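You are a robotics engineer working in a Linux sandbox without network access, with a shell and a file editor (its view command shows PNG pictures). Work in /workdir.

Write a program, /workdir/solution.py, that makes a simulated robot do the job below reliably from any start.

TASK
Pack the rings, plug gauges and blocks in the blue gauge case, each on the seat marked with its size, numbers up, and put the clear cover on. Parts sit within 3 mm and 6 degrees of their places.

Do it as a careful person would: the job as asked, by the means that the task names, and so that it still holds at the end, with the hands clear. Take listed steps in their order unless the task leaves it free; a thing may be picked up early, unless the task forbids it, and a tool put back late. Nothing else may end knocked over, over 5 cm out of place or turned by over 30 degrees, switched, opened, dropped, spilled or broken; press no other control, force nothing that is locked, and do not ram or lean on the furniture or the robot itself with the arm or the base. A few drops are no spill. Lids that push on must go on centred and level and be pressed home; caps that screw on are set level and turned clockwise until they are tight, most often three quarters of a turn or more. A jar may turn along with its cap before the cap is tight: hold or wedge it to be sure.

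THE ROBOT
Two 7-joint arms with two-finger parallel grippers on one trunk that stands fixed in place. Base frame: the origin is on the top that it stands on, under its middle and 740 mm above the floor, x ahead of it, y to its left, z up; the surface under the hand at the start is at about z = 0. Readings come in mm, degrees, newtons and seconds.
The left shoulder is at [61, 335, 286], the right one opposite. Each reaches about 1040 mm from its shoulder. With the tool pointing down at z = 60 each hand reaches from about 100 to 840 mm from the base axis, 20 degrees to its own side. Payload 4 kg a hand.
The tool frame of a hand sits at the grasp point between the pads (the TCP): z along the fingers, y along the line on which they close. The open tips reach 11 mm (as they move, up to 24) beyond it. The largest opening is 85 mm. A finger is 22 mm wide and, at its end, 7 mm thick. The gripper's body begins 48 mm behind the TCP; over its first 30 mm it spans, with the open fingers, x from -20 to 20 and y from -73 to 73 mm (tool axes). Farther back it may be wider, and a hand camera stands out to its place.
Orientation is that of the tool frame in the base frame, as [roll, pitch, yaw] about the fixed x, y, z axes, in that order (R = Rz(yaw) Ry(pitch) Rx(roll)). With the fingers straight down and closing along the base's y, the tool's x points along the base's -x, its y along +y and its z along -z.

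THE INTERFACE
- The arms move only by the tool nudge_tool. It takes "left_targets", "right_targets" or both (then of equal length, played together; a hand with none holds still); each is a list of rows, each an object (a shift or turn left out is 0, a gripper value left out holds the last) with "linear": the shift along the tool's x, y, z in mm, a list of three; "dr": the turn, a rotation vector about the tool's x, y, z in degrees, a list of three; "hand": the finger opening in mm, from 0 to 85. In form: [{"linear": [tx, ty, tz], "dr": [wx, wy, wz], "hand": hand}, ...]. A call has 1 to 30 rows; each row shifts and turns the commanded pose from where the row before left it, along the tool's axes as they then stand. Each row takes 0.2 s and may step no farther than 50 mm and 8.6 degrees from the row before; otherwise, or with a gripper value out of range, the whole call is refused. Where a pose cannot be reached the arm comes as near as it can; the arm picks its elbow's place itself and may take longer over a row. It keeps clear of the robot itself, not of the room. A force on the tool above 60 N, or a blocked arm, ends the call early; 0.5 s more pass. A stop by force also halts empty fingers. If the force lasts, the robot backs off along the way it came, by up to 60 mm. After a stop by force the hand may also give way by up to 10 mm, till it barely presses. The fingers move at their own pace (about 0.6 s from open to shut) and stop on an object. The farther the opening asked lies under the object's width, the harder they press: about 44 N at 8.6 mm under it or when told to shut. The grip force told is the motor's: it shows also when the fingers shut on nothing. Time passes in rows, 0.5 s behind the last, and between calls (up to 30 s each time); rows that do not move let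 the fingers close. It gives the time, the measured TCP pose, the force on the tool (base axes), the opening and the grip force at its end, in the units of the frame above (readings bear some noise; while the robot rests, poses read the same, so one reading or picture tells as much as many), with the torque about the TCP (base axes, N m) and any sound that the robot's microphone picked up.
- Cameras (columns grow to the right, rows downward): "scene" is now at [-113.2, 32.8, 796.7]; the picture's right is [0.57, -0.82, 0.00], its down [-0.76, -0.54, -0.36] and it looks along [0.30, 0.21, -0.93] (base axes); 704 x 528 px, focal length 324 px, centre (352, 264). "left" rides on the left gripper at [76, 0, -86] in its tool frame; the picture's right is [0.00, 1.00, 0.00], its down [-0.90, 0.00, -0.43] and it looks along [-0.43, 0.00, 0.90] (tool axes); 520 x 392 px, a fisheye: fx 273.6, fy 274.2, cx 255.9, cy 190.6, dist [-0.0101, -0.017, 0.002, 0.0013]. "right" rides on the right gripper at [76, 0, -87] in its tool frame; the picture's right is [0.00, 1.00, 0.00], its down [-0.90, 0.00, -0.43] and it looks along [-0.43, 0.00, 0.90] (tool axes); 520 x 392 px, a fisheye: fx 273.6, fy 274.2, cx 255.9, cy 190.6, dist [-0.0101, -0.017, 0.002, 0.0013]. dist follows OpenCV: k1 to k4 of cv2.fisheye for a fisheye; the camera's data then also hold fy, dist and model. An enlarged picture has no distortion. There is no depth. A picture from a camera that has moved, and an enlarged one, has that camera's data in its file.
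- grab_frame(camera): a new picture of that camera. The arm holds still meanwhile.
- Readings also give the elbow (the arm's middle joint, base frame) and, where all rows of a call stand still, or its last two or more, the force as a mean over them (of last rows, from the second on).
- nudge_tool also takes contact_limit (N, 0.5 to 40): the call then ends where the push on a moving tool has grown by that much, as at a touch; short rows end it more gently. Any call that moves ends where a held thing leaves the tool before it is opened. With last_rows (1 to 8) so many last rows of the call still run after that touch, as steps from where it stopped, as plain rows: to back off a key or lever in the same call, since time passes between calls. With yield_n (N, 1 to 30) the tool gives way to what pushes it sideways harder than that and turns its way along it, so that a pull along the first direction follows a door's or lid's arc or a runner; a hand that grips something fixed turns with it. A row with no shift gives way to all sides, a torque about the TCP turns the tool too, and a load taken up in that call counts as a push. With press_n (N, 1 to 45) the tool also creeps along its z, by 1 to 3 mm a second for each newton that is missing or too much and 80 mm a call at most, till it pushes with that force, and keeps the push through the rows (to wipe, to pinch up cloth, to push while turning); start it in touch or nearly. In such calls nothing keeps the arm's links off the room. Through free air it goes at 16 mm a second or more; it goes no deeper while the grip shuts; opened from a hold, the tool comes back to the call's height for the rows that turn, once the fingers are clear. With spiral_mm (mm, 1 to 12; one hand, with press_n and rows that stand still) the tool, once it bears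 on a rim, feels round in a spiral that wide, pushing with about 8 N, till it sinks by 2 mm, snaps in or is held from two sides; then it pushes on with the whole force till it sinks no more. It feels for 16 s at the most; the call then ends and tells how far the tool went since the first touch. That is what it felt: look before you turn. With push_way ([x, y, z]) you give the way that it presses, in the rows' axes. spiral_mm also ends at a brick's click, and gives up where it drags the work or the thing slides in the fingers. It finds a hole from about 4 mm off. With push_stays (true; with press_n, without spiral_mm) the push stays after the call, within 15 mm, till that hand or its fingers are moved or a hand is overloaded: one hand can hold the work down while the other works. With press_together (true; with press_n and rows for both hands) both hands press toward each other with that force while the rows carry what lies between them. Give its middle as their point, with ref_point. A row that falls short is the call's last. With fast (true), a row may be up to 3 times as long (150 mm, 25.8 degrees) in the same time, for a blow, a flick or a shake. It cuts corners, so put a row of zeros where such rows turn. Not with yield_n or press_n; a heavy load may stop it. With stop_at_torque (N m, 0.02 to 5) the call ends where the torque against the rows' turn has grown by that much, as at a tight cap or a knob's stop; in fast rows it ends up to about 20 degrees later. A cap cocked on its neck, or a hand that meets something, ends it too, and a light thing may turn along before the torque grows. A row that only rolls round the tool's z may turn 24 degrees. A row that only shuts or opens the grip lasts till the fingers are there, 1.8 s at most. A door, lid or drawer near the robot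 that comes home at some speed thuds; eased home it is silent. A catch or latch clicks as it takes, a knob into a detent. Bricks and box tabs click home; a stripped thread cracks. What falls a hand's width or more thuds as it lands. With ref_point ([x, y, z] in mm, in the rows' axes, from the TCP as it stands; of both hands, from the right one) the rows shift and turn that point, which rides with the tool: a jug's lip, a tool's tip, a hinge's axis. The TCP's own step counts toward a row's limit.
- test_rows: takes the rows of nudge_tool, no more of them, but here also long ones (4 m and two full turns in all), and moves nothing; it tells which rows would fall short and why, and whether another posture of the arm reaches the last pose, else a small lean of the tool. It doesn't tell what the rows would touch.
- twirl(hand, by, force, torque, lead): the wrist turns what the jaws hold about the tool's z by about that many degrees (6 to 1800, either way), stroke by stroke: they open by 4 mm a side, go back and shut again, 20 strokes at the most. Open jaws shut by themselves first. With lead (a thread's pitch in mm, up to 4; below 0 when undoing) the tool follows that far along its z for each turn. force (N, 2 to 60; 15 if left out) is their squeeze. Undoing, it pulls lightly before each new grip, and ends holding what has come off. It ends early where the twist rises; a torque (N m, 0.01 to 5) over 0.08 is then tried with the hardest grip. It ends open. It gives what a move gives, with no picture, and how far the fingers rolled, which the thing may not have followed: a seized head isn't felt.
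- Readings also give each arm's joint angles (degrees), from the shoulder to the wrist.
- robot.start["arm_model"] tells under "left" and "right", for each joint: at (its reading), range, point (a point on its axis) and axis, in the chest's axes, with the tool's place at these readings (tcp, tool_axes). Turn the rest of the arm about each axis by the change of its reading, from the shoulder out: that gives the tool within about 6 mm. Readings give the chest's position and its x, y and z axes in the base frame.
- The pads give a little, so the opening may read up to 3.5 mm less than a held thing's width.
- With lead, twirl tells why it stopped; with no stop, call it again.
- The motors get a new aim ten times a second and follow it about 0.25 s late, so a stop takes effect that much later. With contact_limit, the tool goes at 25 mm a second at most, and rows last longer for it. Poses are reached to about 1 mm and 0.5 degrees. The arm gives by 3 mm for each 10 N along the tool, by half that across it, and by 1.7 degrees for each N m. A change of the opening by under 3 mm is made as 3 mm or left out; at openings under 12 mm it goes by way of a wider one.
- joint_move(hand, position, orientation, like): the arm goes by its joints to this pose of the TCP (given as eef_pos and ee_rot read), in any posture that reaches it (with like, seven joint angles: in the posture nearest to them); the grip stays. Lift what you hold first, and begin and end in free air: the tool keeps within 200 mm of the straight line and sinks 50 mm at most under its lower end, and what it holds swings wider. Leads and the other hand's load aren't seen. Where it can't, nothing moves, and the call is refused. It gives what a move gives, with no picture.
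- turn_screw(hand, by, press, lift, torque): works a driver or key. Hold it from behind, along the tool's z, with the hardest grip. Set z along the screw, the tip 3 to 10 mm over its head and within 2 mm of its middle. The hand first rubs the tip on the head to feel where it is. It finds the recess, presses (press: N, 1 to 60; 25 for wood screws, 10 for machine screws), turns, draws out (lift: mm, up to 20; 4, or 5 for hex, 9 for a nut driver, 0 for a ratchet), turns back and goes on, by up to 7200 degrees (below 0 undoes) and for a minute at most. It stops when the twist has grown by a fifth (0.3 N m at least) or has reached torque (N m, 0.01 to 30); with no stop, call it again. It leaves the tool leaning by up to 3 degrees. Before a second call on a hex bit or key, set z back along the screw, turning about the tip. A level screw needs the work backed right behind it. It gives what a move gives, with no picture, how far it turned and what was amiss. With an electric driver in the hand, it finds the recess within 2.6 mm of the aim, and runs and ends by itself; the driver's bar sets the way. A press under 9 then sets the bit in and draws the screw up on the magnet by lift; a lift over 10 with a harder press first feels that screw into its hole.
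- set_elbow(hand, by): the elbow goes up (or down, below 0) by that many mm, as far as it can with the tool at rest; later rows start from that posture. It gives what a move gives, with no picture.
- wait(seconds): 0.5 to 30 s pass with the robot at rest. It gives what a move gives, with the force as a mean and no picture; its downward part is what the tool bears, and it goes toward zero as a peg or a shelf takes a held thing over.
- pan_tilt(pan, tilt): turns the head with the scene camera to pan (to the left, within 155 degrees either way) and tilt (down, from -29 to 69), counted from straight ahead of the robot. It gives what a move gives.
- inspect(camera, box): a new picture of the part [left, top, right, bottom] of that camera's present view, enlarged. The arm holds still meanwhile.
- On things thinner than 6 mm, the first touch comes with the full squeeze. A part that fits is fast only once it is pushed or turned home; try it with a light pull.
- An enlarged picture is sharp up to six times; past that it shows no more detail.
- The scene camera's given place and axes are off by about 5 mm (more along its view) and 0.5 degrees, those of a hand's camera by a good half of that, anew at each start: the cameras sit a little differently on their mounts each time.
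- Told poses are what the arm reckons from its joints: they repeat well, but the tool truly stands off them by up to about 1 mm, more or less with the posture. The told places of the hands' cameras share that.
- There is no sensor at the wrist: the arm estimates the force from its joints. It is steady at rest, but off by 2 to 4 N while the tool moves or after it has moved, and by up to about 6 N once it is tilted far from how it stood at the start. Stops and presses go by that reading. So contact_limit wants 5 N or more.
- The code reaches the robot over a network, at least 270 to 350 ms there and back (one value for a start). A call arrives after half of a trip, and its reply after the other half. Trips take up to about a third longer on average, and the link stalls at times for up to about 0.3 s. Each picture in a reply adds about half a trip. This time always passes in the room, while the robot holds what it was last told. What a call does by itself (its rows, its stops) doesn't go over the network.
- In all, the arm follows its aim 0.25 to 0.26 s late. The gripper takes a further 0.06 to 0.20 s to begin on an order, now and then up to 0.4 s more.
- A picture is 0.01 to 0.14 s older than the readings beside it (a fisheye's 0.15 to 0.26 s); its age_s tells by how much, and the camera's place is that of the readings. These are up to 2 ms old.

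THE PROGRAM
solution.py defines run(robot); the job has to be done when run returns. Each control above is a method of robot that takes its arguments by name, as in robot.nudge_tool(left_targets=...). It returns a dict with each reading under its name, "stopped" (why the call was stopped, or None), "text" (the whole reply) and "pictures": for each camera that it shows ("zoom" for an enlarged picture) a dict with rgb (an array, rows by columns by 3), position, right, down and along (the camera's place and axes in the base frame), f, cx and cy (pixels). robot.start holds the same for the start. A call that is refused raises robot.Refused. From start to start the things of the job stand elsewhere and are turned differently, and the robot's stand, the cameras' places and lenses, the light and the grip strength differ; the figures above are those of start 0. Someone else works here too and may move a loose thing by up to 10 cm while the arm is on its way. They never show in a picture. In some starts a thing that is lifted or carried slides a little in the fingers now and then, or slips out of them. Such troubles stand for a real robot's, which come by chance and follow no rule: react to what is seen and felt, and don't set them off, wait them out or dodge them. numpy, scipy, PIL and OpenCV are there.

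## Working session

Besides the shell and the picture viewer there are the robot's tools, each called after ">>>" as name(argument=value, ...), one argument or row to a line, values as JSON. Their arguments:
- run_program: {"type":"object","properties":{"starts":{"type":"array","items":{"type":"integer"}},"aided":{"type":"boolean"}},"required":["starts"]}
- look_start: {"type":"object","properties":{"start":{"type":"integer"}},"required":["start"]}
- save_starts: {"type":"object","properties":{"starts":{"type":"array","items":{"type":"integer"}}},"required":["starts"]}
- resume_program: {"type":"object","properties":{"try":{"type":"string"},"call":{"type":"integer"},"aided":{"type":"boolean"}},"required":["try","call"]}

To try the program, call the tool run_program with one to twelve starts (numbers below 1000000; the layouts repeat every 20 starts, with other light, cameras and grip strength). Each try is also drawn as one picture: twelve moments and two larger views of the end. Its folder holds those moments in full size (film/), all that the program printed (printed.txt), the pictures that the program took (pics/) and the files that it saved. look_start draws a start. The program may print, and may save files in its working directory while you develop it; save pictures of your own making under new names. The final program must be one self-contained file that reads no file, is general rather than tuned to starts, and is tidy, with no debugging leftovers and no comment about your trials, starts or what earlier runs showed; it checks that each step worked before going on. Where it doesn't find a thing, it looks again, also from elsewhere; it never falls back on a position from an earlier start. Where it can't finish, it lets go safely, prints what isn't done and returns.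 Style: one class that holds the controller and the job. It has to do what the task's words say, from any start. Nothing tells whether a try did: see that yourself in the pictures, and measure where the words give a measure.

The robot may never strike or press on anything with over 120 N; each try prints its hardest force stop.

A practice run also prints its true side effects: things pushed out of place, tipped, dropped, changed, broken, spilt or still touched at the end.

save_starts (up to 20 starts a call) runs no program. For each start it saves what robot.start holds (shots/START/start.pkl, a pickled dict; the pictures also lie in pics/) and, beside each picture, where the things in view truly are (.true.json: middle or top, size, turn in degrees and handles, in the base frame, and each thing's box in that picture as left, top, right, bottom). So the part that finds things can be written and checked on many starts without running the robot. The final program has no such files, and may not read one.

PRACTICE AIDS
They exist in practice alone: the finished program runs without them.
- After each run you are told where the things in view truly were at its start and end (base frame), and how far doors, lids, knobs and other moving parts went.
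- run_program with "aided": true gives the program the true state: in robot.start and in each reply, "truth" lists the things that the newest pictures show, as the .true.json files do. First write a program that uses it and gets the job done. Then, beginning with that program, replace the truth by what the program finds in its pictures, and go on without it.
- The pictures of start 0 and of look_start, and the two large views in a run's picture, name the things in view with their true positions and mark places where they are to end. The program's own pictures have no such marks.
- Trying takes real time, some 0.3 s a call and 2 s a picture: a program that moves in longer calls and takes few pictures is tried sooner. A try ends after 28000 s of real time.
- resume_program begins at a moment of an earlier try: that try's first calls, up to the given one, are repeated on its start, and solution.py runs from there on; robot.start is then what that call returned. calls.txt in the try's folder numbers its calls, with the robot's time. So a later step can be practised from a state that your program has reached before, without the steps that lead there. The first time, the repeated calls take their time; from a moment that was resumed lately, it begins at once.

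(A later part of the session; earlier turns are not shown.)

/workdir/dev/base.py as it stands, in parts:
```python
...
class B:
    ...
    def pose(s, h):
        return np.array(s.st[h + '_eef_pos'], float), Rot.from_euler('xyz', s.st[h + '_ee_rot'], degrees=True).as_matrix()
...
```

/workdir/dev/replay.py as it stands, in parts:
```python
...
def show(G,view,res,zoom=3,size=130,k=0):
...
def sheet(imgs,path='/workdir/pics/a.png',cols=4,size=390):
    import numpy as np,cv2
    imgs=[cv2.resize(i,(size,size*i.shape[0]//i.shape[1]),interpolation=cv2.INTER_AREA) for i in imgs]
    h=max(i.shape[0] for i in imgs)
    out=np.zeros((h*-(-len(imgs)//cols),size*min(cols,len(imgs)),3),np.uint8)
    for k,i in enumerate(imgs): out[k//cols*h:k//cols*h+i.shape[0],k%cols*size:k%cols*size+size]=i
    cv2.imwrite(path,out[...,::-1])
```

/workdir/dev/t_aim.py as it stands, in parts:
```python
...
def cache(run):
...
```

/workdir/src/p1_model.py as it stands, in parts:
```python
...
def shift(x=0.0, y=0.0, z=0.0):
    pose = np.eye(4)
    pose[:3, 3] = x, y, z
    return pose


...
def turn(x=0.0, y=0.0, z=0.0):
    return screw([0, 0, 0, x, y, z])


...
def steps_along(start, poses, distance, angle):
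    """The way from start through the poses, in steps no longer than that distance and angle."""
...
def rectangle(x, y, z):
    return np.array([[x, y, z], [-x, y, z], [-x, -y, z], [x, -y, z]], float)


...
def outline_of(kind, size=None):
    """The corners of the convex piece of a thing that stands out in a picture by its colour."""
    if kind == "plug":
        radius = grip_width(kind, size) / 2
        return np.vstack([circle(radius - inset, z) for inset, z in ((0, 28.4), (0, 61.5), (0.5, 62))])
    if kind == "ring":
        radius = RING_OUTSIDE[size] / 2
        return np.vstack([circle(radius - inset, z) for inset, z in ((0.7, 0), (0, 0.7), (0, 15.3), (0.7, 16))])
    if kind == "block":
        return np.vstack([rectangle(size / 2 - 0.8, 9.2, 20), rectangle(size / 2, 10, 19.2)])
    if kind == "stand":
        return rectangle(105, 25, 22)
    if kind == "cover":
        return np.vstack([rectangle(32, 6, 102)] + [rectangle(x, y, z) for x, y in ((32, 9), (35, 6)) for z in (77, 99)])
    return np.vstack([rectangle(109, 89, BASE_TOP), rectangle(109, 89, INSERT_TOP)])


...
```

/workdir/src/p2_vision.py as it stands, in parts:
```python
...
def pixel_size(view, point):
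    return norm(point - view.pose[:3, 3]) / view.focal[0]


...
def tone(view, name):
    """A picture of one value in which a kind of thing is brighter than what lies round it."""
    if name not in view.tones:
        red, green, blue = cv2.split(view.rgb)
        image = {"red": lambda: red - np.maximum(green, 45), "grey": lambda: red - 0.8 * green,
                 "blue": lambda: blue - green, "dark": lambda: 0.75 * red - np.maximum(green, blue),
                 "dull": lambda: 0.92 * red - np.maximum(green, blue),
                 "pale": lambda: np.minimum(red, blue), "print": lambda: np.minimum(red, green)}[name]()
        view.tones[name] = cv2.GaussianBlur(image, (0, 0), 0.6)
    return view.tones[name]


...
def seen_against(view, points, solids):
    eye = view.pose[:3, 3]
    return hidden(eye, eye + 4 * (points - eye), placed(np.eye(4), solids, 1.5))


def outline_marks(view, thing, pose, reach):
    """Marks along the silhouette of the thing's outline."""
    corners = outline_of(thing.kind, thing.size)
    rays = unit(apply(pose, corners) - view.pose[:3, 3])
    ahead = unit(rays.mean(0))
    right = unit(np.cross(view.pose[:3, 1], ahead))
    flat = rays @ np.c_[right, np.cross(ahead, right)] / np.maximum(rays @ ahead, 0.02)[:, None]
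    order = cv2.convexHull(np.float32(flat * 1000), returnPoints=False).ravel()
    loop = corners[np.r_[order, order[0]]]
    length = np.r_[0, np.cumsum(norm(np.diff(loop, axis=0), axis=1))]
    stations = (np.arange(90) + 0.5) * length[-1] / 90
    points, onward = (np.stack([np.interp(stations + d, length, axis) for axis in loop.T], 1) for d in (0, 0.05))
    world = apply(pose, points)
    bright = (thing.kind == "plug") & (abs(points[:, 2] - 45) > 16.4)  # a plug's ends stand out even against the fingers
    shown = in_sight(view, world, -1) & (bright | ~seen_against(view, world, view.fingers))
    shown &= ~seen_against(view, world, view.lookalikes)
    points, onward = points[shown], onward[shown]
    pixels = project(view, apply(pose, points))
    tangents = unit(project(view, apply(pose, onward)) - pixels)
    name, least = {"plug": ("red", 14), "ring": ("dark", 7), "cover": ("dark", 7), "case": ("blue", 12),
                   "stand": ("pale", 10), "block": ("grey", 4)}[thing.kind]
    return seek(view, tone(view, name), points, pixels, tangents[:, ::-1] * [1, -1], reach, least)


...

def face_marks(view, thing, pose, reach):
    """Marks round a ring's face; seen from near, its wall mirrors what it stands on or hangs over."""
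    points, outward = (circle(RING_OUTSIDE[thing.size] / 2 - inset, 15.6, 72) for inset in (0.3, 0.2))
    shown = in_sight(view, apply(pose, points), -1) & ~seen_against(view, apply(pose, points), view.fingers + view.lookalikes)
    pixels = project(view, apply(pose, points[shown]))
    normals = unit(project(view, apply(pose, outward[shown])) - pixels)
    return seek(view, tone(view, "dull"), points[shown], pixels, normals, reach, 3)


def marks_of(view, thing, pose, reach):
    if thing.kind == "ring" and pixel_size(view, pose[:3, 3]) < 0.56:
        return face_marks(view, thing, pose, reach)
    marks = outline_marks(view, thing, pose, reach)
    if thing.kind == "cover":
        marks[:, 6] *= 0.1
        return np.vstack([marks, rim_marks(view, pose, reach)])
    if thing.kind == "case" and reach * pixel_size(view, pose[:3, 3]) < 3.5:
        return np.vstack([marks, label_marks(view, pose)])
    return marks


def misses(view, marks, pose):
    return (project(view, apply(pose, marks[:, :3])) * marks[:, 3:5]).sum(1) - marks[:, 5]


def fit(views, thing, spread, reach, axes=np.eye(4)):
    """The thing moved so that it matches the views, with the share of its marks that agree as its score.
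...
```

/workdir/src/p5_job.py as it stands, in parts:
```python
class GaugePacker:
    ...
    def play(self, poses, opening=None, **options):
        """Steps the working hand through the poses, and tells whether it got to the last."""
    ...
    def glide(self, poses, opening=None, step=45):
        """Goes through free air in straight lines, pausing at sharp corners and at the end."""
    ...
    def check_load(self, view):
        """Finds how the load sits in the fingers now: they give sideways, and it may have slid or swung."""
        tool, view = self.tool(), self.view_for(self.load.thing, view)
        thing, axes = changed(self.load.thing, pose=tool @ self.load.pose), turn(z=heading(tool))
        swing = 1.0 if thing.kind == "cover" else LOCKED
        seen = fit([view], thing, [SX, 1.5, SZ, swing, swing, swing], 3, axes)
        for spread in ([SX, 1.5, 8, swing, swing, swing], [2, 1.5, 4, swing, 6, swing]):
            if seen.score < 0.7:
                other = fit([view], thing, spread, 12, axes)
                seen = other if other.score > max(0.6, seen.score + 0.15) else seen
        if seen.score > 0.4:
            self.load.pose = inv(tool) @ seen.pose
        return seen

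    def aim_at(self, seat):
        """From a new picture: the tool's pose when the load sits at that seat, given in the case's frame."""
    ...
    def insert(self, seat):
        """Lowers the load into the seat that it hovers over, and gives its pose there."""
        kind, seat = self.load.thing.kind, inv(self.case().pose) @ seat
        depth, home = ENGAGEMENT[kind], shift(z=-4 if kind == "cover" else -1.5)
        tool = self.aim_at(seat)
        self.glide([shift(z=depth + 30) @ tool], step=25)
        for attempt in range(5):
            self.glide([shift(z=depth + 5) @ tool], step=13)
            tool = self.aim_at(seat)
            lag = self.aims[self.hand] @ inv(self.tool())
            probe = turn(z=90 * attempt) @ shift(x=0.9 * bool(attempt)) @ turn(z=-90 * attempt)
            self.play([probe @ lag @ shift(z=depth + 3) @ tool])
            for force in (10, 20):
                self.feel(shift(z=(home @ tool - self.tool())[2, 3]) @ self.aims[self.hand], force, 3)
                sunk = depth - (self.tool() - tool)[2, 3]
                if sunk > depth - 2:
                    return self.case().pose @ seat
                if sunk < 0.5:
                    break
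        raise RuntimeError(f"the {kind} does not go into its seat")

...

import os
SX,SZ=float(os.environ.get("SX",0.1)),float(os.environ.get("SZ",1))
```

```bash
cd /workdir && python3 - <<'E'
import re
p='src/p2_vision.py'; s=open(p).read()
a=s.index('def face_marks'); b=s.index('def marks_of')
s=s[:a]+s[b:]
s=s.replace('''    if thing.kind == "ring" and pixel_size(view, pose[:3, 3]) < 0.56:
        return face_marks(view, thing, pose, reach)
''','')
s=s.replace('''                 "dull": lambda: 0.92 * red - np.maximum(green, blue),
''','')
s=s.replace('''    shown &= ~seen_against(view, world, view.lookalikes)
''','''    shown &= ~seen_against(view, world, view.lookalikes)
    if thing.kind == "ring" and 30 < pose[2, 3] < 70 and RINGTOP:  # just over the case, a ring's wall mirrors its blue
        shown &= points[:, 2] > RINGTOP
''')
open(p,'w').write(s)
p='src/p5_job.py'; s=open(p).read()
s+='RINGTOP=float(os.environ.get("RT",8))\nCH=float(os.environ.get("CH",0.8))\n'
open(p,'w').write(s)
p='src/p1_model.py'; s=open(p).read()
s=s.replace('rectangle(size / 2 - 0.8, 9.2, 20), rectangle(size / 2, 10, 19.2)','rectangle(size / 2 - CH, 10 - CH, 20), rectangle(size / 2, 10, 20 - CH)')
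open(p,'w').write(s)
E
cd dev; R=014_start7,014_start10,014_start11,014_start16,014_start17,014_start18
(SX=0.4 SZ=1 RT=8 CH=0.4 python3 t_aim.py $R ring > /tmp/a1.txt; cp ../pics/a.png ../pics/b.png) & (SX=0.4 SZ=0.5 RT=0 CH=0.01 python3 t_aim.py $R > /tmp/a2.txt) ; wait; cat /tmp/a1.txt /tmp/a2.txt
```

```text
014_start7 190 ('ring', 25) top tilt15 err [ 0.5 -0.6  0.6] part [ 0.4 -0.   0.7] s0.98n56 s1.00n53 d [-0.1 -0.1  0.9] lean 0.1
014_start7 193 ('ring', 25) low tilt15 err [ 0.2 -0.6  0.1] part [-0.  -0.   0.2] s1.00n28 s1.00n43 d [0.1 0.3 0.2] lean 0.0
014_start7 214 ('ring', 30) top tilt0 err [-0.6 -0.9  0.4] part [0.2 0.  0.6] s0.99n57 s1.00n50 d [-0.3 -0.   0.1] lean 0.2
014_start7 217 ('ring', 30) low tilt0 err [ 0.  -0.9  0.7] part [0.7 0.4 1. ] s0.95n28 s1.00n34 d [-0.   0.6  0. ] lean 0.1
014_start7 238 ('ring', 20) top tilt0 err [0.4 0.4 1.3] part [0.7 0.4 0.6] s0.97n51 s1.00n59 d [0.2 0.  0.2] lean 0.2
014_start7 241 ('ring', 20) low tilt0 err [0.5 0.7 1.3] part [0.6 1.  0.6] s0.97n25 s1.00n44 d [0.  0.8 0. ] lean 0.2
014_start10 185 ('ring', 30) top tilt15 err [ 0.2 -0.   0.7] part [-1.3 -0.8  1.1] s0.97n62 s1.00n58 d [-0.3 -1.   0.6] lean 0.2
014_start10 188 ('ring', 30) low tilt15 err [ 0.8 -0.   0.4] part [-0.8 -1.   0.4] s1.00n30 s1.00n36 d [-0.1  0.3 -0.2] lean 0.1
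014_start10 209 ('ring', 25) top tilt0 err [0.2 0.2 0.9] part [ 0.5 -1.8  0.8] s0.96n57 s1.00n54 d [-0.  -1.7 -0. ] lean 0.2
014_start10 212 ('ring', 25) low tilt0 err [-0.5 -0.5  0.7] part [-0.1 -2.3  0.8] s1.00n28 s0.99n46 d [-0.   0.3 -0.2] lean 0.1
014_start10 233 ('ring', 20) top tilt15 err [0.6 0.7 0.9] part [ 1.  -1.6  0.9] s0.92n59 s1.00n45 d [ 0.8 -2.  -0. ] lean 0.1
014_start10 236 ('ring', 20) low tilt15 err [0.7 0.1 1.1] part [ 1.1 -1.7  1.2] s1.00n26 s1.00n36 d [-0.1  0.8 -0.3] lean 0.1
014_start11 203 ('ring', 20) top tilt15 err [0.7 0.6 0.8] part [ 1.  -0.9  0.4] s0.97n57 s1.00n67 d [-0.  -1.5  0.4] lean 0.4
014_start11 206 ('ring', 20) low tilt15 err [0.6 0.8 0.9] part [ 0.6 -0.9  0.6] s0.99n27 s1.00n43 d [-0.1  0.1 -0.3] lean 0.3
014_start11 227 ('ring', 30) top tilt15 err [-0.1 -0.4 -0.1] part [ 0.9 -0.2  0.2] s1.00n57 s1.00n51 d [ 0.1 -0.8  0.3] lean 0.1
014_start11 230 ('ring', 30) low tilt15 err [-0.6 -0.1  0. ] part [ 0.4 -0.   0. ] s1.00n29 s1.00n26 d [-0.3  0.5 -0.7] lean 0.1
014_start11 251 ('ring', 25) top tilt15 err [ 0.8 -0.5  1.9] part [-0.  -1.   1.5] s0.87n56 s0.98n52 d [ 0.9 -1.   0.1] lean 0.4
014_start11 254 ('ring', 25) low tilt15 err [ 0.6 -0.1  1.3] part [-0.2 -0.7  1.1] s0.20n5 s0.20n5 s0.20n5 s0.99n39 d [0. 0. 0.] lean 0.3
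014_start16 199 ('ring', 25) top tilt15 err [0.9 0.2 1. ] part [-1.  -0.3  0.8] s0.79n56 s1.00n72 d [ 0.2 -0.2  0.1] lean 0.4
014_start16 202 ('ring', 25) low tilt15 err [ 0.5 -0.1  0.1] part [-1.3 -0.7 -0.1] s0.96n27 s1.00n64 d [-0.1  0.1 -0.3] lean 0.4
014_start16 223 ('ring', 30) top tilt15 err [0.9 0.1 0.2] part [-1.3  1.4  0. ] s0.94n62 s1.00n33 d [0.4 0.7 0.2] lean 0.3
014_start16 226 ('ring', 30) low tilt15 err [1.3 0.1 0.3] part [-0.6  1.4 -0.1] s0.82n37 s0.99n27 d [-0.   0.   0.2] lean 0.3
014_start16 232 ('ring', 30) low tilt22 err [ 1.3  0.2 -1.3] part [-0.7  1.3 -1.3] s0.78n35 s0.84n21 d [ 0.3  0.3 -2. ] lean 7.0
014_start16 270 ('ring', 20) top tilt0 err [-0.5 -0.4  0.3] part [-1.5  1.5  0.2] s0.96n56 s1.00n61 d [0.2 0.7 0.2] lean 0.3
014_start16 273 ('ring', 20) low tilt0 err [ 1.1 -0.3  0.4] part [-0.2  1.4  0.4] s1.00n27 s1.00n34 d [0.  0.1 0.3] lean 0.2
014_start17 198 ('ring', 30) top tilt15 err [-0.8 -1.   0.2] part [-0.3 -0.3  0.6] s0.98n60 s1.00n55 d [-0.3 -0.3  0.4] lean 0.2
014_start17 201 ('ring', 30) low tilt15 err [-0.3 -0.4 -0.2] part [-0.  -0.   0.6] s1.00n29 s1.00n34 d [0.1 0.3 0.3] lean 0.3
014_start17 222 ('ring', 20) top tilt0 err [-0.1 -0.5  0.4] part [-0.2 -0.8  0.3] s0.97n55 s1.00n54 d [-0.7 -0.9  0.3] lean 0.1
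014_start17 225 ('ring', 20) low tilt0 err [ 0.1 -0.1  0.5] part [-0.4  0.2  0.2] s1.00n27 s1.00n36 d [-0.   0.4 -0.2] lean 0.1
014_start17 246 ('ring', 25) top tilt1 err [ 0.3 -0.2  0.8] part [0.2 0.  0.6] s0.97n50 s1.00n54 d [-0.3  0.4  0.7] lean 0.3
014_start17 249 ('ring', 25) low tilt1 err [-0.4  0.8 -0.2] part [-0.2  1.   0.1] s0.92n23 s1.00n42 d [-0.  -0.2 -0.3] lean 0.4
014_start18 231 ('ring', 25) top tilt15 err [-0.2  0.4  0.3] part [-0.8 -0.2  0.5] s0.81n55 s1.00n75 d [0.1 0.1 0.9] lean 0.3
014_start18 234 ('ring', 25) low tilt15 err [ 1.  -0.3  0.4] part [ 0.2 -0.7  0.7] s0.97n28 s1.00n72 d [-0.1 -0.1 -0.3] lean 0.2
014_start18 273 ('ring', 20) top tilt0 err [ 0.3 -0.3  0.6] part [ 0.  -1.6  0.6] s0.91n59 s1.00n60 d [-0.7 -1.9  0.2] lean 0.0
014_start18 276 ('ring', 20) low tilt0 err [-0.1 -0.5  0.2] part [-0.4 -1.2 -0. ] s0.99n28 s1.00n35 d [0.  0.8 0.1] lean 0.0
014_start18 297 ('ring', 30) top tilt15 err [0.7 0.5 0.1] part [ 0.1 -1.1 -0.1] s0.74n58 s1.00n37 d [-1.2 -1.2 -0.5] lean 0.2
014_start18 300 ('ring', 30) low tilt15 err [ 1.8 -0.1 -0.2] part [ 1.  -1.6 -0.5] s0.67n32 s0.70n32 s0.70n32 s0.99n28 d [-0.  -0.6 -0. ] lean 0.2
block 11 mean [0.3  0.06 0.56] sd [0.91 0.49 1.01] max 2.4 score [0.82 0.89 0.97] lean max 0.6
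plug 24 mean [ 0.09 -0.12  0.35] sd [0.68 0.52 0.59] max 1.7 score [0.65 0.7  0.78] lean max 0.4
ring 19 mean [ 0.46 -0.07  0.34] sd [0.65 0.45 0.6 ] max 1.8 score [0.2  0.76 0.99] lean max 7.0
cover 5 mean [ 0.6  -0.29 -1.11] sd [0.28 0.23 0.51] max 1.1 score [0.77 0.8  0.85] lean max 0.8
014_start7 [ 0.52 -0.22  0.79] [0.56 0.56 0.6 ]
014_start10 [0.26 0.11 0.  ] [0.46 0.32 0.76]
014_start11 [ 0.11 -0.14  0.19] [0.6  0.37 0.54]
014_start16 [0.76 0.15 0.56] [0.71 0.37 1.16]
014_start17 [ 0.15 -0.15 -0.  ] [0.46 0.57 0.65]
014_start18 [-0.19 -0.33 -0.05] [1.06 0.49 0.4 ]
block 11 mean [0.04 0.08 0.54] sd [0.65 0.5  0.64] max 1.8 score [0.72 0.81 0.93] lean max 0.4
plug 24 mean [ 0.12 -0.12  0.4 ] sd [0.79 0.53 0.69] max 2.5 score [0.69 0.71 0.77] lean max 0.4
ring 19 mean [ 0.61 -0.05  0.35] sd [1.07 0.45 0.63] max 4.3 score [0.44 0.59 0.81] lean max 13.9
cover 5 mean [ 0.64 -0.27 -1.03] sd [0.28 0.22 0.55] max 1.1 score [0.78 0.81 0.85] lean max 0.7
014_start7 [ 0.49 -0.24  0.87] [0.8  0.55 0.84]
014_start10 [0.27 0.15 0.13] [0.43 0.32 0.69]
014_start11 [ 0.13 -0.13  0.27] [0.56 0.38 0.49]
014_start16 [0.66 0.15 0.5 ] [0.66 0.38 0.71]
014_start17 [ 0.16 -0.14  0.07] [0.44 0.54 0.69]
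014_start18 [ 0.06 -0.29 -0.22] [1.76 0.53 0.65]
```

View /workdir/pics/b.png

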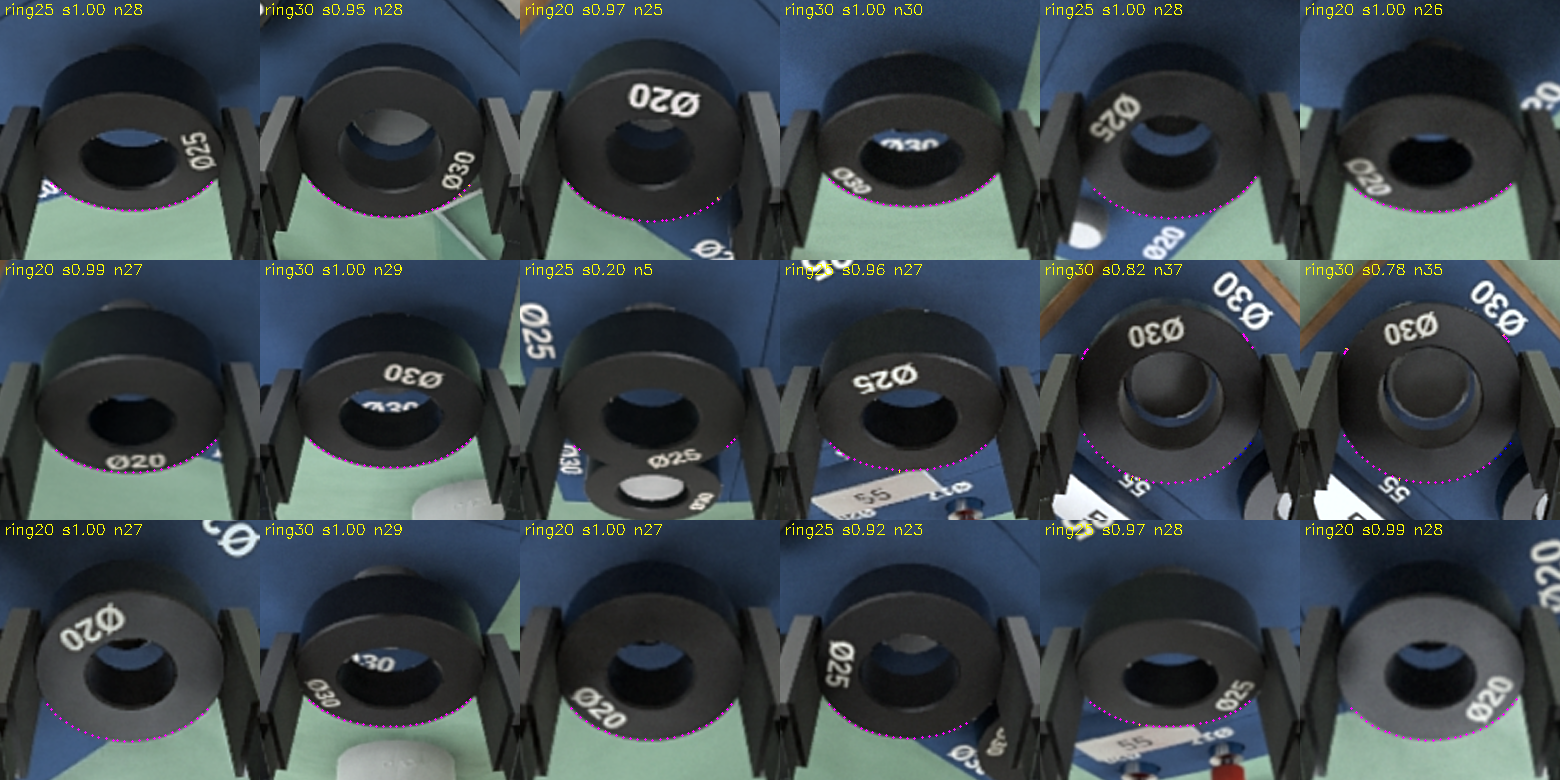

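```bash
cd /workdir && python3 - <<'E'
p='src/p2_vision.py'; s=open(p).read()
s=s.replace('''    if thing.kind == "ring" and 30 < pose[2, 3] < 70 and RINGTOP:  # just over the case, a ring's wall mirrors its blue
        shown &= points[:, 2] > RINGTOP
''','''    if thing.kind == "ring" and 44 < pose[2, 3] < 70:  # just over the case, a ring's wall mirrors its blue
        shown &= points[:, 2] > 8
''')
open(p,'w').write(s)
p='src/p5_job.py'; s=open(p).read()
s=s[:s.index('\nimport os')]
s=s.replace('[SX, 1.5, SZ, swing, swing, swing]','[0.4, 1.5, 0.7, swing, swing, swing]').replace('[SX, 1.5, 8,','[0.4, 1.5, 8,')
s=s.replace('''        tool = self.aim_at(seat)
        self.glide([shift(z=depth + 30) @ tool], step=25)
        for attempt in range(5):
            self.glide([shift(z=depth + 5) @ tool], step=13)
            tool = self.aim_at(seat)
            lag = self.aims[self.hand] @ inv(self.tool())
            probe = turn(z=90 * attempt) @ shift(x=0.9 * bool(attempt)) @ turn(z=-90 * attempt)
            self.play([probe @ lag @ shift(z=depth + 3) @ tool])
''','''        hover = self.aims[self.hand]
        for attempt in range(5):
            if attempt:
                self.glide([shift(z=(hover - self.aims[self.hand])[2, 3]) @ self.aims[self.hand]], step=25)
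            tool = self.aim_at(seat)
            self.glide([shift(z=depth + 30) @ tool], step=25)
            self.glide([shift(z=depth + 5) @ tool], step=13)
            tool = self.aim_at(seat)
            lag = self.aims[self.hand] @ inv(self.tool())
            probe = turn(z=90 * attempt) @ shift(x=0.9 * bool(attempt)) @ turn(z=-90 * attempt)
            self.play(steps_along(self.aims[self.hand], [probe @ lag @ shift(z=depth + 3) @ tool], 13, 4))
''')
open(p,'w').write(s)
p='src/p1_model.py'; s=open(p).read()
s=s.replace('np.vstack([rectangle(size / 2 - CH, 10 - CH, 20), rectangle(size / 2, 10, 20 - CH)])','rectangle(size / 2, 10, 20)')
open(p,'w').write(s)
E
cat dev/slides.py | head -40; cd dev && python3 slides.py 011 012 013 014 2>&1 | tail -40; cat ../runs/014_start18/printed.txt | head; sed -n '/^\[9[89] /,/^\[13[0-9] /p' ../runs/014_start18/dev.txt | cut -c1-200
```

```text
import sys,glob; from lib import *
n=0; D=[]
for d in sorted(sum((glob.glob(f'/workdir/runs/{r}*') for r in sys.argv[1:]),[])):
    log=pickle.load(open(d+'/log.pkl','rb')); ref=None
    for i,(name,a,r) in enumerate(log):
        if name!='nudge_tool' or isinstance(r,str) or not r.get('truth'): continue
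        h='left' if 'left_targets' in a else 'right'; rows=a[h+'_targets']; T=tool_of(r,h); w=r[h+'_grip_width']
        def near(nm=None):
            c=[t for t in r['truth'] if KIND.get(t['name']) in PARTS+('cover',) and nm in (None,t['name'])]
            return min(c,key=lambda t:norm(t['centre']-point_of(T,z=25))) if c else None
        if rows[-1].get('hand')==0 and w>5:
            t=near(); ref=(t['name'],apply(inv(T),[t['centre']])[0],t['tilt'],i,T); n+=1; continue
        if ref is None: continue
        if rows[-1].get('hand') or 'contact_limit' in a: 
            D.append(now); ref=None; continue
        t=near(ref[0])
        if t is None: continue
        now=apply(inv(T),[t['centre']])[0]-ref[1]
        if w<5:
            o=apply(ref[4],[ref[1]])[0]
            print(d[-11:],i,f'call+{i-ref[3]} OUT',ref[0][:9],f'tooltilt {180-lean(T):.0f} from',o.round(),'tool',T[:3,3].round(),'to',t['centre'],'tilt',t['tilt'],'in tool0',(apply(inv(ref[4]),[t['centre']])[0]-ref[1]).round()); ref=None
        elif norm(now)>1.9 or abs(t['tilt']-ref[2])>1.5:
            print(d[-11:],i,f'call+{i-ref[3]} slide',ref[0][:9],f'tooltilt {180-lean(T):.0f}',now.round(1),'tilt',t['tilt'],'w',w); ref=(ref[0],ref[1]+now,t['tilt'],ref[3],ref[4])
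print(n,'picks; in-hand drift sd',np.std(D,0).round(2),'mean',np.mean(D,0).round(2))
/011_start2 179 call+6 slide plug gaug tooltilt 2 [ 0.2 -0.8  0.3] tilt 2 w 16.7
/011_start2 209 call+6 slide plug gaug tooltilt 2 [-0.5  0.5  0.2] tilt 2 w 16.7
/011_start2 366 call+2 slide setting r tooltilt 0 [ 0.3  0.7 65.6] tilt 13 w 24.5
/012_start2 37 call+4 OUT length bl tooltilt 0 from [130. 112.  10.] tool [318. 243. 142.] to [302.0, 234.0, 46.0] tilt 0 in tool0 [203. -58. -36.]
/012_start2 54 call+2 OUT length bl tooltilt 15 from [ 147. -148.   10.] tool [ 148. -129.  103.] to [139.0, -121.0, 10.0] tilt 0 in tool0 [26. -9. -7.]
/013_start5 59 call+2 OUT length bl tooltilt 0 from [457.  35.  10.] tool [457.  36. 104.] to [469.0, 31.0, 10.0] tilt 0 in tool0 [  1. -13.   0.]
/013_start5 122 call+2 OUT plug gaug tooltilt 15 from [ 306. -226.   31.] tool [ 326. -221.  128.] to [320.0, -224.0, 34.0] tilt 3 in tool0 [13.  2. -7.]
/013_start7 231 call+2 OUT setting r tooltilt 0 from [475. 231.   8.] tool [477. 230.  95.] to [475.0, 214.0, 8.0] tilt 0 in tool0 [ 5. 16.  0.]
014_start10 256 call+3 slide dust cove tooltilt 0 [-0.2 -0.6  6.4] tilt 0 w 18.0
014_start16 227 call+8 slide setting r tooltilt 22 [-0.9 -1.1  0.3] tilt 7 w 54.7
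014_start16 251 call+1 OUT setting r tooltilt 0 from [581.  81.   8.] tool [582.  81.  95.] to [584.0, 82.0, 8.0] tilt 0 in tool0 [ 3.  1. -0.]
014_start18 116 call+3 OUT plug gaug tooltilt 16 from [534. 223.  31.] tool [514. 202. 135.] to [547.0, 215.0, 33.0] tilt 2 in tool0 [14.  0. -6.]
014_start18 193 call+1 slide setting r tooltilt 0 [-7.3 38.3 70.2] tilt 0 w 22.9
014_start18 252 call+1 slide setting r tooltilt 30 [ 33.9 -24.4  52.8] tilt 0 w 17.0
/014_start7 139 call+3 slide plug gaug tooltilt 1 [-0.4  0.4  2.3] tilt 0 w 16.7
127 picks; in-hand drift sd [3.22 4.19 9.94] mean [0.14 0.09 1.55]
Trying again: no arm can take the block where it is.
Trying again: no arm can take the block where it is.
Trying again: the plug slipped out of the fingers.
Trying again: the ring slipped out of the fingers.
Trying again: the ring has moved.
Trying again: the ring slipped out of the fingers.
Trying again: row 1 steps farther than a row can; nothing moved.
if self.count >= 7: raise ValueError("too many setbacks")
                        ^^^^^^^^^^^^^^^^^^^^^^^^^^^^^^^^^^^^^
ValueError: too many setbacks
```

```bash
cd /workdir && sed -n '/^\[100 /,/^\[145 /p' runs/014_start18/dev.txt | cut -c1-220 | head -50; grep -n "" runs/014_start18/dev.txt | sed -n 30,60p | cut -c1-200; ls runs/014_start18/pics | grep -E "^1[0-2].*png"
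```

```text
[100 142s]   fit pack plug s0.92 n90 labels 0 moved [-0.0, -0.1, -0.4] r[-0.0, -0.0, -0.1]
[100 142s]   done True TRUE-EST [-0.9, -0.7, 0.0] tilt 0 (est 0.0)
[100 142s] == plug None [534. 223.   0.]
[106 147s]   read 14
[108 147s] lined up plug 14 left tilt 15 cost 0.6 direct True [535.6 223.3   0. ] TRUE-EST [-1.6, -0.3, 0.0] tilt 0 (est 0.0) [  4.  49. -30.  58.  23.  93.   1.]
[110 152s]   fit take plug s0.92 n90 labels 0 moved [0.4, 0.3, -0.0] r[-0.0, -0.0, 0.0]
[116 161s]   TRUE SLIDE [ 43.3 -27.9  66.9   2. ] w 0.0 [547.0, 215.0, 33.0] 2 -132.0 tool [514. 202. 135.]
[116 161s]   stopped: in row 4 (left hand): the held thing left the tool; the comman [514.5 201.8 134.6]
[116 161s] SETBACK the plug slipped out of the fingers
[119 164s] recovered ca(336,251) st(233,-15) bl40(195,163) ri20(109,-80) ri30(484,-80) ri20(170,253) pl(447,23) co(448,551) pl(549,215)
[119 164s] == plug None [447.  23.   0.]
[125 169s]   read 17
[127 169s] lined up plug 17 left tilt 15 cost 0.7 direct True [447.6  22.8   0. ] TRUE-EST [-1.6, -0.8, 0.0] tilt 0 (est 0.0) [ 24.  51. -32.  55.  19.  94. -20.]
[129 174s]   fit take plug s0.88 n90 labels 0 moved [-0.2, 0.7, -0.0] r[-0.0, -0.0, 0.0]
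[136 185s]   held s0.83 n40 w16.6 d [ 1.  -0.2  0. ] [ 0. -0. -0.] TRUE-EST [-1.7, 0.6, 0.3] tilt 0 (est 0.2)
[136 185s]   fit aim_at case s1.00 n59 labels 4 moved [-0.7, 0.1, -0.1] r[-0.0, 0.0, 0.0]
[139 189s]   held s0.86 n40 w16.6 d [-1.1 -0.5  0. ] [ 0. -0. -0.] TRUE-EST [-1.0, 0.8, -0.3] tilt 0 (est 0.2)
[139 189s]   fit aim_at case s1.00 n44 labels 4 moved [0.4, 0.3, -0.0] r[0.0, 0.0, -0.0]
[141 193s]   inserted; foot-seat [ 0.6 -0.   0.2] seat shift [-0.4 -0.4  0. ] F [0.2, 0.5, 4.3]
[144 196s]   fit pack plug s0.97 n90 labels 0 moved [-0.1, -0.1, -0.3] r[-0.0, -0.0, 0.3]
[144 196s]   done True TRUE-EST [-0.4, -0.3, 0.0] tilt 0 (est 0.0)
[144 196s] == plug None [548. 215.   0.]
[150 201s]   read 14
[152 201s] lined up plug 14 left tilt 15 cost 0.6 direct True [549.3 215.1   0. ] TRUE-EST [-1.3, -0.1, 0.0] tilt 0 (est 0.0) [  6.  51. -27.  54.  22.  95.   2.]
[154 206s]   fit take plug s0.90 n90 labels 0 moved [-0.6, 0.5, -0.0] r[0.0, -0.0, 0.0]
[161 217s]   held s0.81 n40 w16.6 d [ 0.5 -0.3  0. ] [ 0. -0. -0.] TRUE-EST [-0.9, 1.0, 0.4] tilt 0 (est 0.1)
[161 217s]   fit aim_at case s0.99 n70 labels 7 moved [-0.3, -0.2, 0.0] r[-0.0, 0.0, 0.1]
[164 221s]   held s0.87 n40 w16.6 d [-0.7 -0.2 -0. ] [-0. -0.  0.] TRUE-EST [-1.5, 0.8, 0.1] tilt 0 (est 0.1)
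[164 221s]   fit aim_at case s0.97 n57 labels 7 moved [0.1, 0.2, -0.0] r[-0.0, -0.0, 0.0]
[166 225s]   inserted; foot-seat [ 1.  -0.2 -0.2] seat shift [ 0.1 -0.3  0. ] F [-0.9, 0.6, 6.9]
[169 229s]   fit pack plug s0.95 n90 labels 0 moved [-0.1, -0.2, -0.1] r[-0.0, -0.0, 0.2]
[169 229s]   done True TRUE-EST [-0.5, -0.0, 0.0] tilt 0 (est 0.0)
[169 229s] == ring 20 [170. 253.   0.]
[180 252s] calibrated right [0.8, -3.8, -5.0] r[0.3, -0.1, -0.0] case [333.7, 251.0, 0.0] r[0.0, 0.0, 90.1] [12, 14, 17, 20]
[187 258s] lined up ring 20 right tilt 0 cost 0.0 direct True [167.4 253.2   0. ] TRUE-EST [1.6, -1.2, 0.0] tilt 0 (est 0.0) [  84.   45.   10.   64.   -7.   72. -120.]
[189 261s]   fit take ring s0.87 n90 labels 0 moved [-0.1, -0.0, -0.0] r[0.0, 0.0, 0.0]
[193 269s]   stopped: in row 5 (right hand): the held thing left the tool; the comma [167.1 254.2  94.2]
[193 269s] SETBACK the ring slipped out of the fingers
[196 273s] recovered ca(334,251) st(229,-14) bl40(192,165) ri20(110,-79) ri30(483,-80) co(447,551) ri20(135,232)
[196 273s] == ring 20 [110. -79.   0.]
[208 283s] lined up ring 25 right tilt 15 cost 1.6 direct True [104.8 -79.6   0. ] TRUE-EST [1.2, -1.4, 0.0] tilt 0 (est 0.0) [ 52.  12.  -5. 125. -15.  52. -47.]
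[210 287s]   fit take ring s0.00 n90 labels 0 moved [0.0, 0.0, 0.0] r[0.0, -0.0, 0.0]
[210 287s] SETBACK the ring has moved
[213 291s] recovered ca(334,251) st(228,-14) bl40(191,164) ri30(483,-80) co(447,551) ri20(133,232) ri25(21,-83)
[213 291s] == ring 25 [ 21. -83.   0.]
[216 298s]   test: left hand would fall short: row 1 (row 1: the arm would meet the robot's body; short by 145.0 mm and 9.0 degrees; another posture of the arm reaches the last pose)
[222 306s] lined up ring 25 left tilt 15 cost 0.6 direct True [ 23.1 -84.3   0. ] TRUE-EST [-0.1, -0.7, 0.0] tilt 0 (est 0.0) [ 73.  44. -40.  79.  23.  81. -24.]
[224 310s]   fit take ring s0.71 n90 labels 0 moved [-0.7, 0.1, -0.0] r[0.0, 0.0, -0.0]
[231 323s]   held s0.65 n55 w48.8 d [0.6 0.1 0. ] [-0.  0.  0.] TRUE-EST [-1.4, 0.6, -0.3] tilt 0 (est 0.3)
[231 323s]   fit aim_at case s1.00 n75 labels 6 moved [-0.7, -2.2, -0.1] r[-0.0, 0.0, -0.2]
30:[67 100s]   held s0.77 n40 w16.6 d [0.5 0.3 0. ] [ 0. -0. -0.] TRUE-EST [-0.7, 0.4, 0.0] tilt 0 (est 0.2)
31:[67 100s]   fit aim_at case s1.00 n93 labels 7 moved [-0.5, 0.2, -0.1] r[0.0, 0.0, 0.0]
32:[70 103s]   held s0.82 n40 w16.6 d [-0.3 -0.9  0. ] [ 0. -0. -0.] TRUE-EST [-1.4, -0.2, -0.1] tilt 0 (est 0.2)
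33:[70 103s]   fit aim_at case s1.00 n52 labels 6 moved [-0.3, -0.6, 0.2] r[0.0, 0.0, -0.0]
34:[72 107s]   inserted; foot-seat [ 0.3 -0.3 -0. ] seat shift [ 0.3 -0.8  0. ] F [0.8, 3.2, 2.6]
35:[75 111s]   fit pack plug s0.97 n90 labels 0 moved [-0.4, 0.0, -0.2] r[-0.0, -0.0, 0.2]
36:[75 111s]   done True TRUE-EST [-0.6, 0.3, 0.0] tilt 0 (est 0.0)
37:[75 111s] == plug 20 [343.  42.   0.]
38:[81 115s]   read 20
39:[83 115s] lined up plug 20 left tilt 15 cost 0.5 direct True [343.   40.7   0. ] TRUE-EST [-1.0, 0.3, 0.0] tilt 0 (est 0.0) [ 24.  41. -40.  79.  21.  84. -19.]
40:[85 120s]   fit take plug s0.86 n90 labels 0 moved [-0.2, 0.3, -0.0] r[0.0, -0.0, 0.0]
41:[92 131s]   held s0.87 n44 w20.0 d [0.8 0.  0. ] [-0. -0.  0.] TRUE-EST [-1.4, -0.1, 0.1] tilt 0 (est 0.3)
42:[92 131s]   fit aim_at case s1.00 n58 labels 6 moved [0.8, -0.1, -0.0] r[-0.0, -0.0, -0.1]
43:[95 135s]   held s0.87 n44 w20.0 d [-0.3 -0.4  0. ] [-0. -0.  0.] TRUE-EST [-1.7, -0.3, -0.1] tilt 0 (est 0.2)
44:[95 135s]   fit aim_at case s1.00 n50 labels 6 moved [0.2, -0.1, -0.0] r[-0.0, -0.0, 0.0]
45:[97 139s]   inserted; foot-seat [ 0.9  0.1 -1.3] seat shift [0.2 1.  0. ] F [-1.8, -0.1, -0.2]
46:[100 142s]   fit pack plug s0.92 n90 labels 0 moved [-0.0, -0.1, -0.4] r[-0.0, -0.0, -0.1]
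47:[100 142s]   done True TRUE-EST [-0.9, -0.7, 0.0] tilt 0 (est 0.0)
48:[100 142s] == plug None [534. 223.   0.]
49:[106 147s]   read 14
50:[108 147s] lined up plug 14 left tilt 15 cost 0.6 direct True [535.6 223.3   0. ] TRUE-EST [-1.6, -0.3, 0.0] tilt 0 (est 0.0) [  4.  49. -30.  58.  23.  93.   1.]
51:[110 152s]   fit take plug s0.92 n90 labels 0 moved [0.4, 0.3, -0.0] r[-0.0, -0.0, 0.0]
52:[116 161s]   TRUE SLIDE [ 43.3 -27.9  66.9   2. ] w 0.0 [547.0, 215.0, 33.0] 2 -132.0 tool [514. 202. 135.]
53:[116 161s]   stopped: in row 4 (left hand): the held thing left the tool; the comman [514.5 201.8 134.6]
54:[116 161s] SETBACK the plug slipped out of the fingers
55:[119 164s] recovered ca(336,251) st(233,-15) bl40(195,163) ri20(109,-80) ri30(484,-80) ri20(170,253) pl(447,23) co(448,551) pl(549,215)
56:[119 164s] == plug None [447.  23.   0.]
57:[125 169s]   read 17
58:[127 169s] lined up plug 17 left tilt 15 cost 0.7 direct True [447.6  22.8   0. ] TRUE-EST [-1.6, -0.8, 0.0] tilt 0 (est 0.0) [ 24.  51. -32.  55.  19.  94. -20.]
59:[129 174s]   fit take plug s0.88 n90 labels 0 moved [-0.2, 0.7, -0.0] r[-0.0, -0.0, 0.0]
60:[136 185s]   held s0.83 n40 w16.6 d [ 1.  -0.2  0. ] [ 0. -0. -0.] TRUE-EST [-1.7, 0.6, 0.3] tilt 0 (est 0.2)
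104_left.png
112_left.png
116_left.png
121_left.png
127_left.png
128_zoom.png
```

View /workdir/runs/014_start18/film.png

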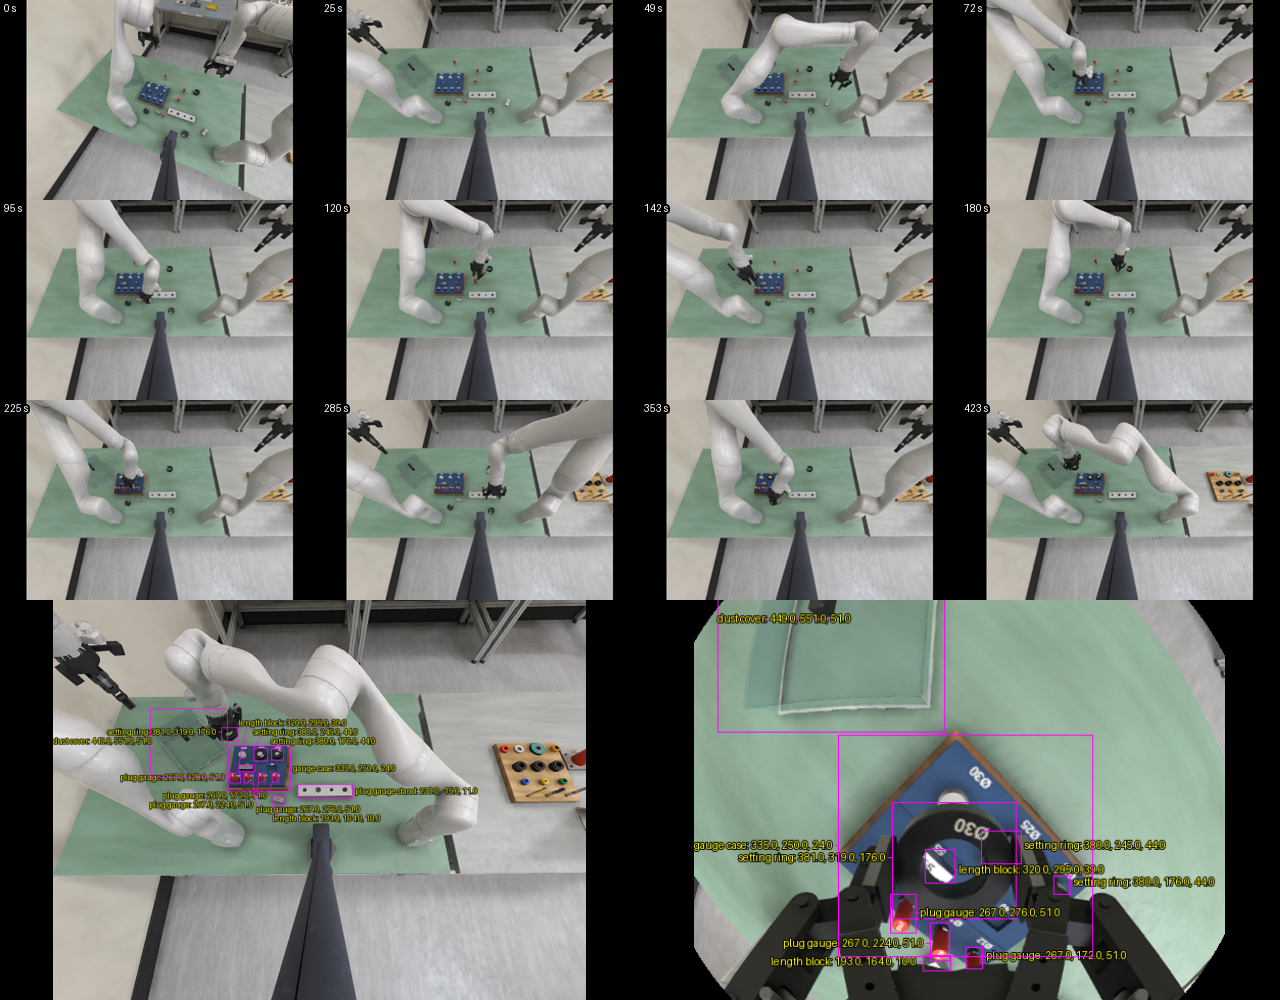

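```bash
cd /workdir/dev && cat > t_cov.py <<'E'
import sys; from t_held import *
from lib import *
import lib
imgs=[]
for run in sys.argv[1].split(','):
    for i,v,thing,a,who,old in cache(run):
        if thing.kind=='cover' and who.startswith('pack'):
            v.rgb=v.rgb.astype(np.float32)
            r=fit([v],thing,*a); m=r.marks[0]; e=misses(v,m,r.pose); h=m[:,2]>50
            print(run,i,f's{r.score:.2f} handle n{h.sum()} ok{((m[h,6]>0)&(abs(e[h])<1.5)).mean():.2f} rim n{(~h).sum()} ok{((m[~h,6]>0)&(abs(e[~h])<1.5)).mean():.2f}',np.round((inv(thing.pose)@r.pose)[:3,3],1))
            imgs.append(show(vars(lib),v,r))
sheet(imgs,cols=3,size=520)
E
time python3 t_cov.py 014_start7,014_start10,014_start11,014_start16,014_start17
```

```text
Trying again: no arm can take the plug where it is.
All gauges are packed and the cover is on.
014_start7 281 s0.55 handle n90 ok0.90 rim n71 ok0.27 [-1.5  1.2  0.1]
All gauges are packed and the cover is on.
014_start10 265 s0.55 handle n90 ok0.92 rim n71 ok0.27 [-1.9  0.9  0.1]
All gauges are packed and the cover is on.
014_start11 283 s0.61 handle n90 ok0.99 rim n70 ok0.29 [-0.3 -0.   0. ]
Trying again: the block has moved.
Trying again: the ring slipped out of the fingers.
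All gauges are packed and the cover is on.
014_start16 319 s0.61 handle n90 ok1.00 rim n71 ok0.30 [ 0.5 -0.6 -0.1]
All gauges are packed and the cover is on.
014_start17 293 s0.53 handle n90 ok0.87 rim n69 ok0.30 [-2.3 -0.4  0. ]
real	2m7.236s
user	2m3.536s
sys	0m1.052s
```

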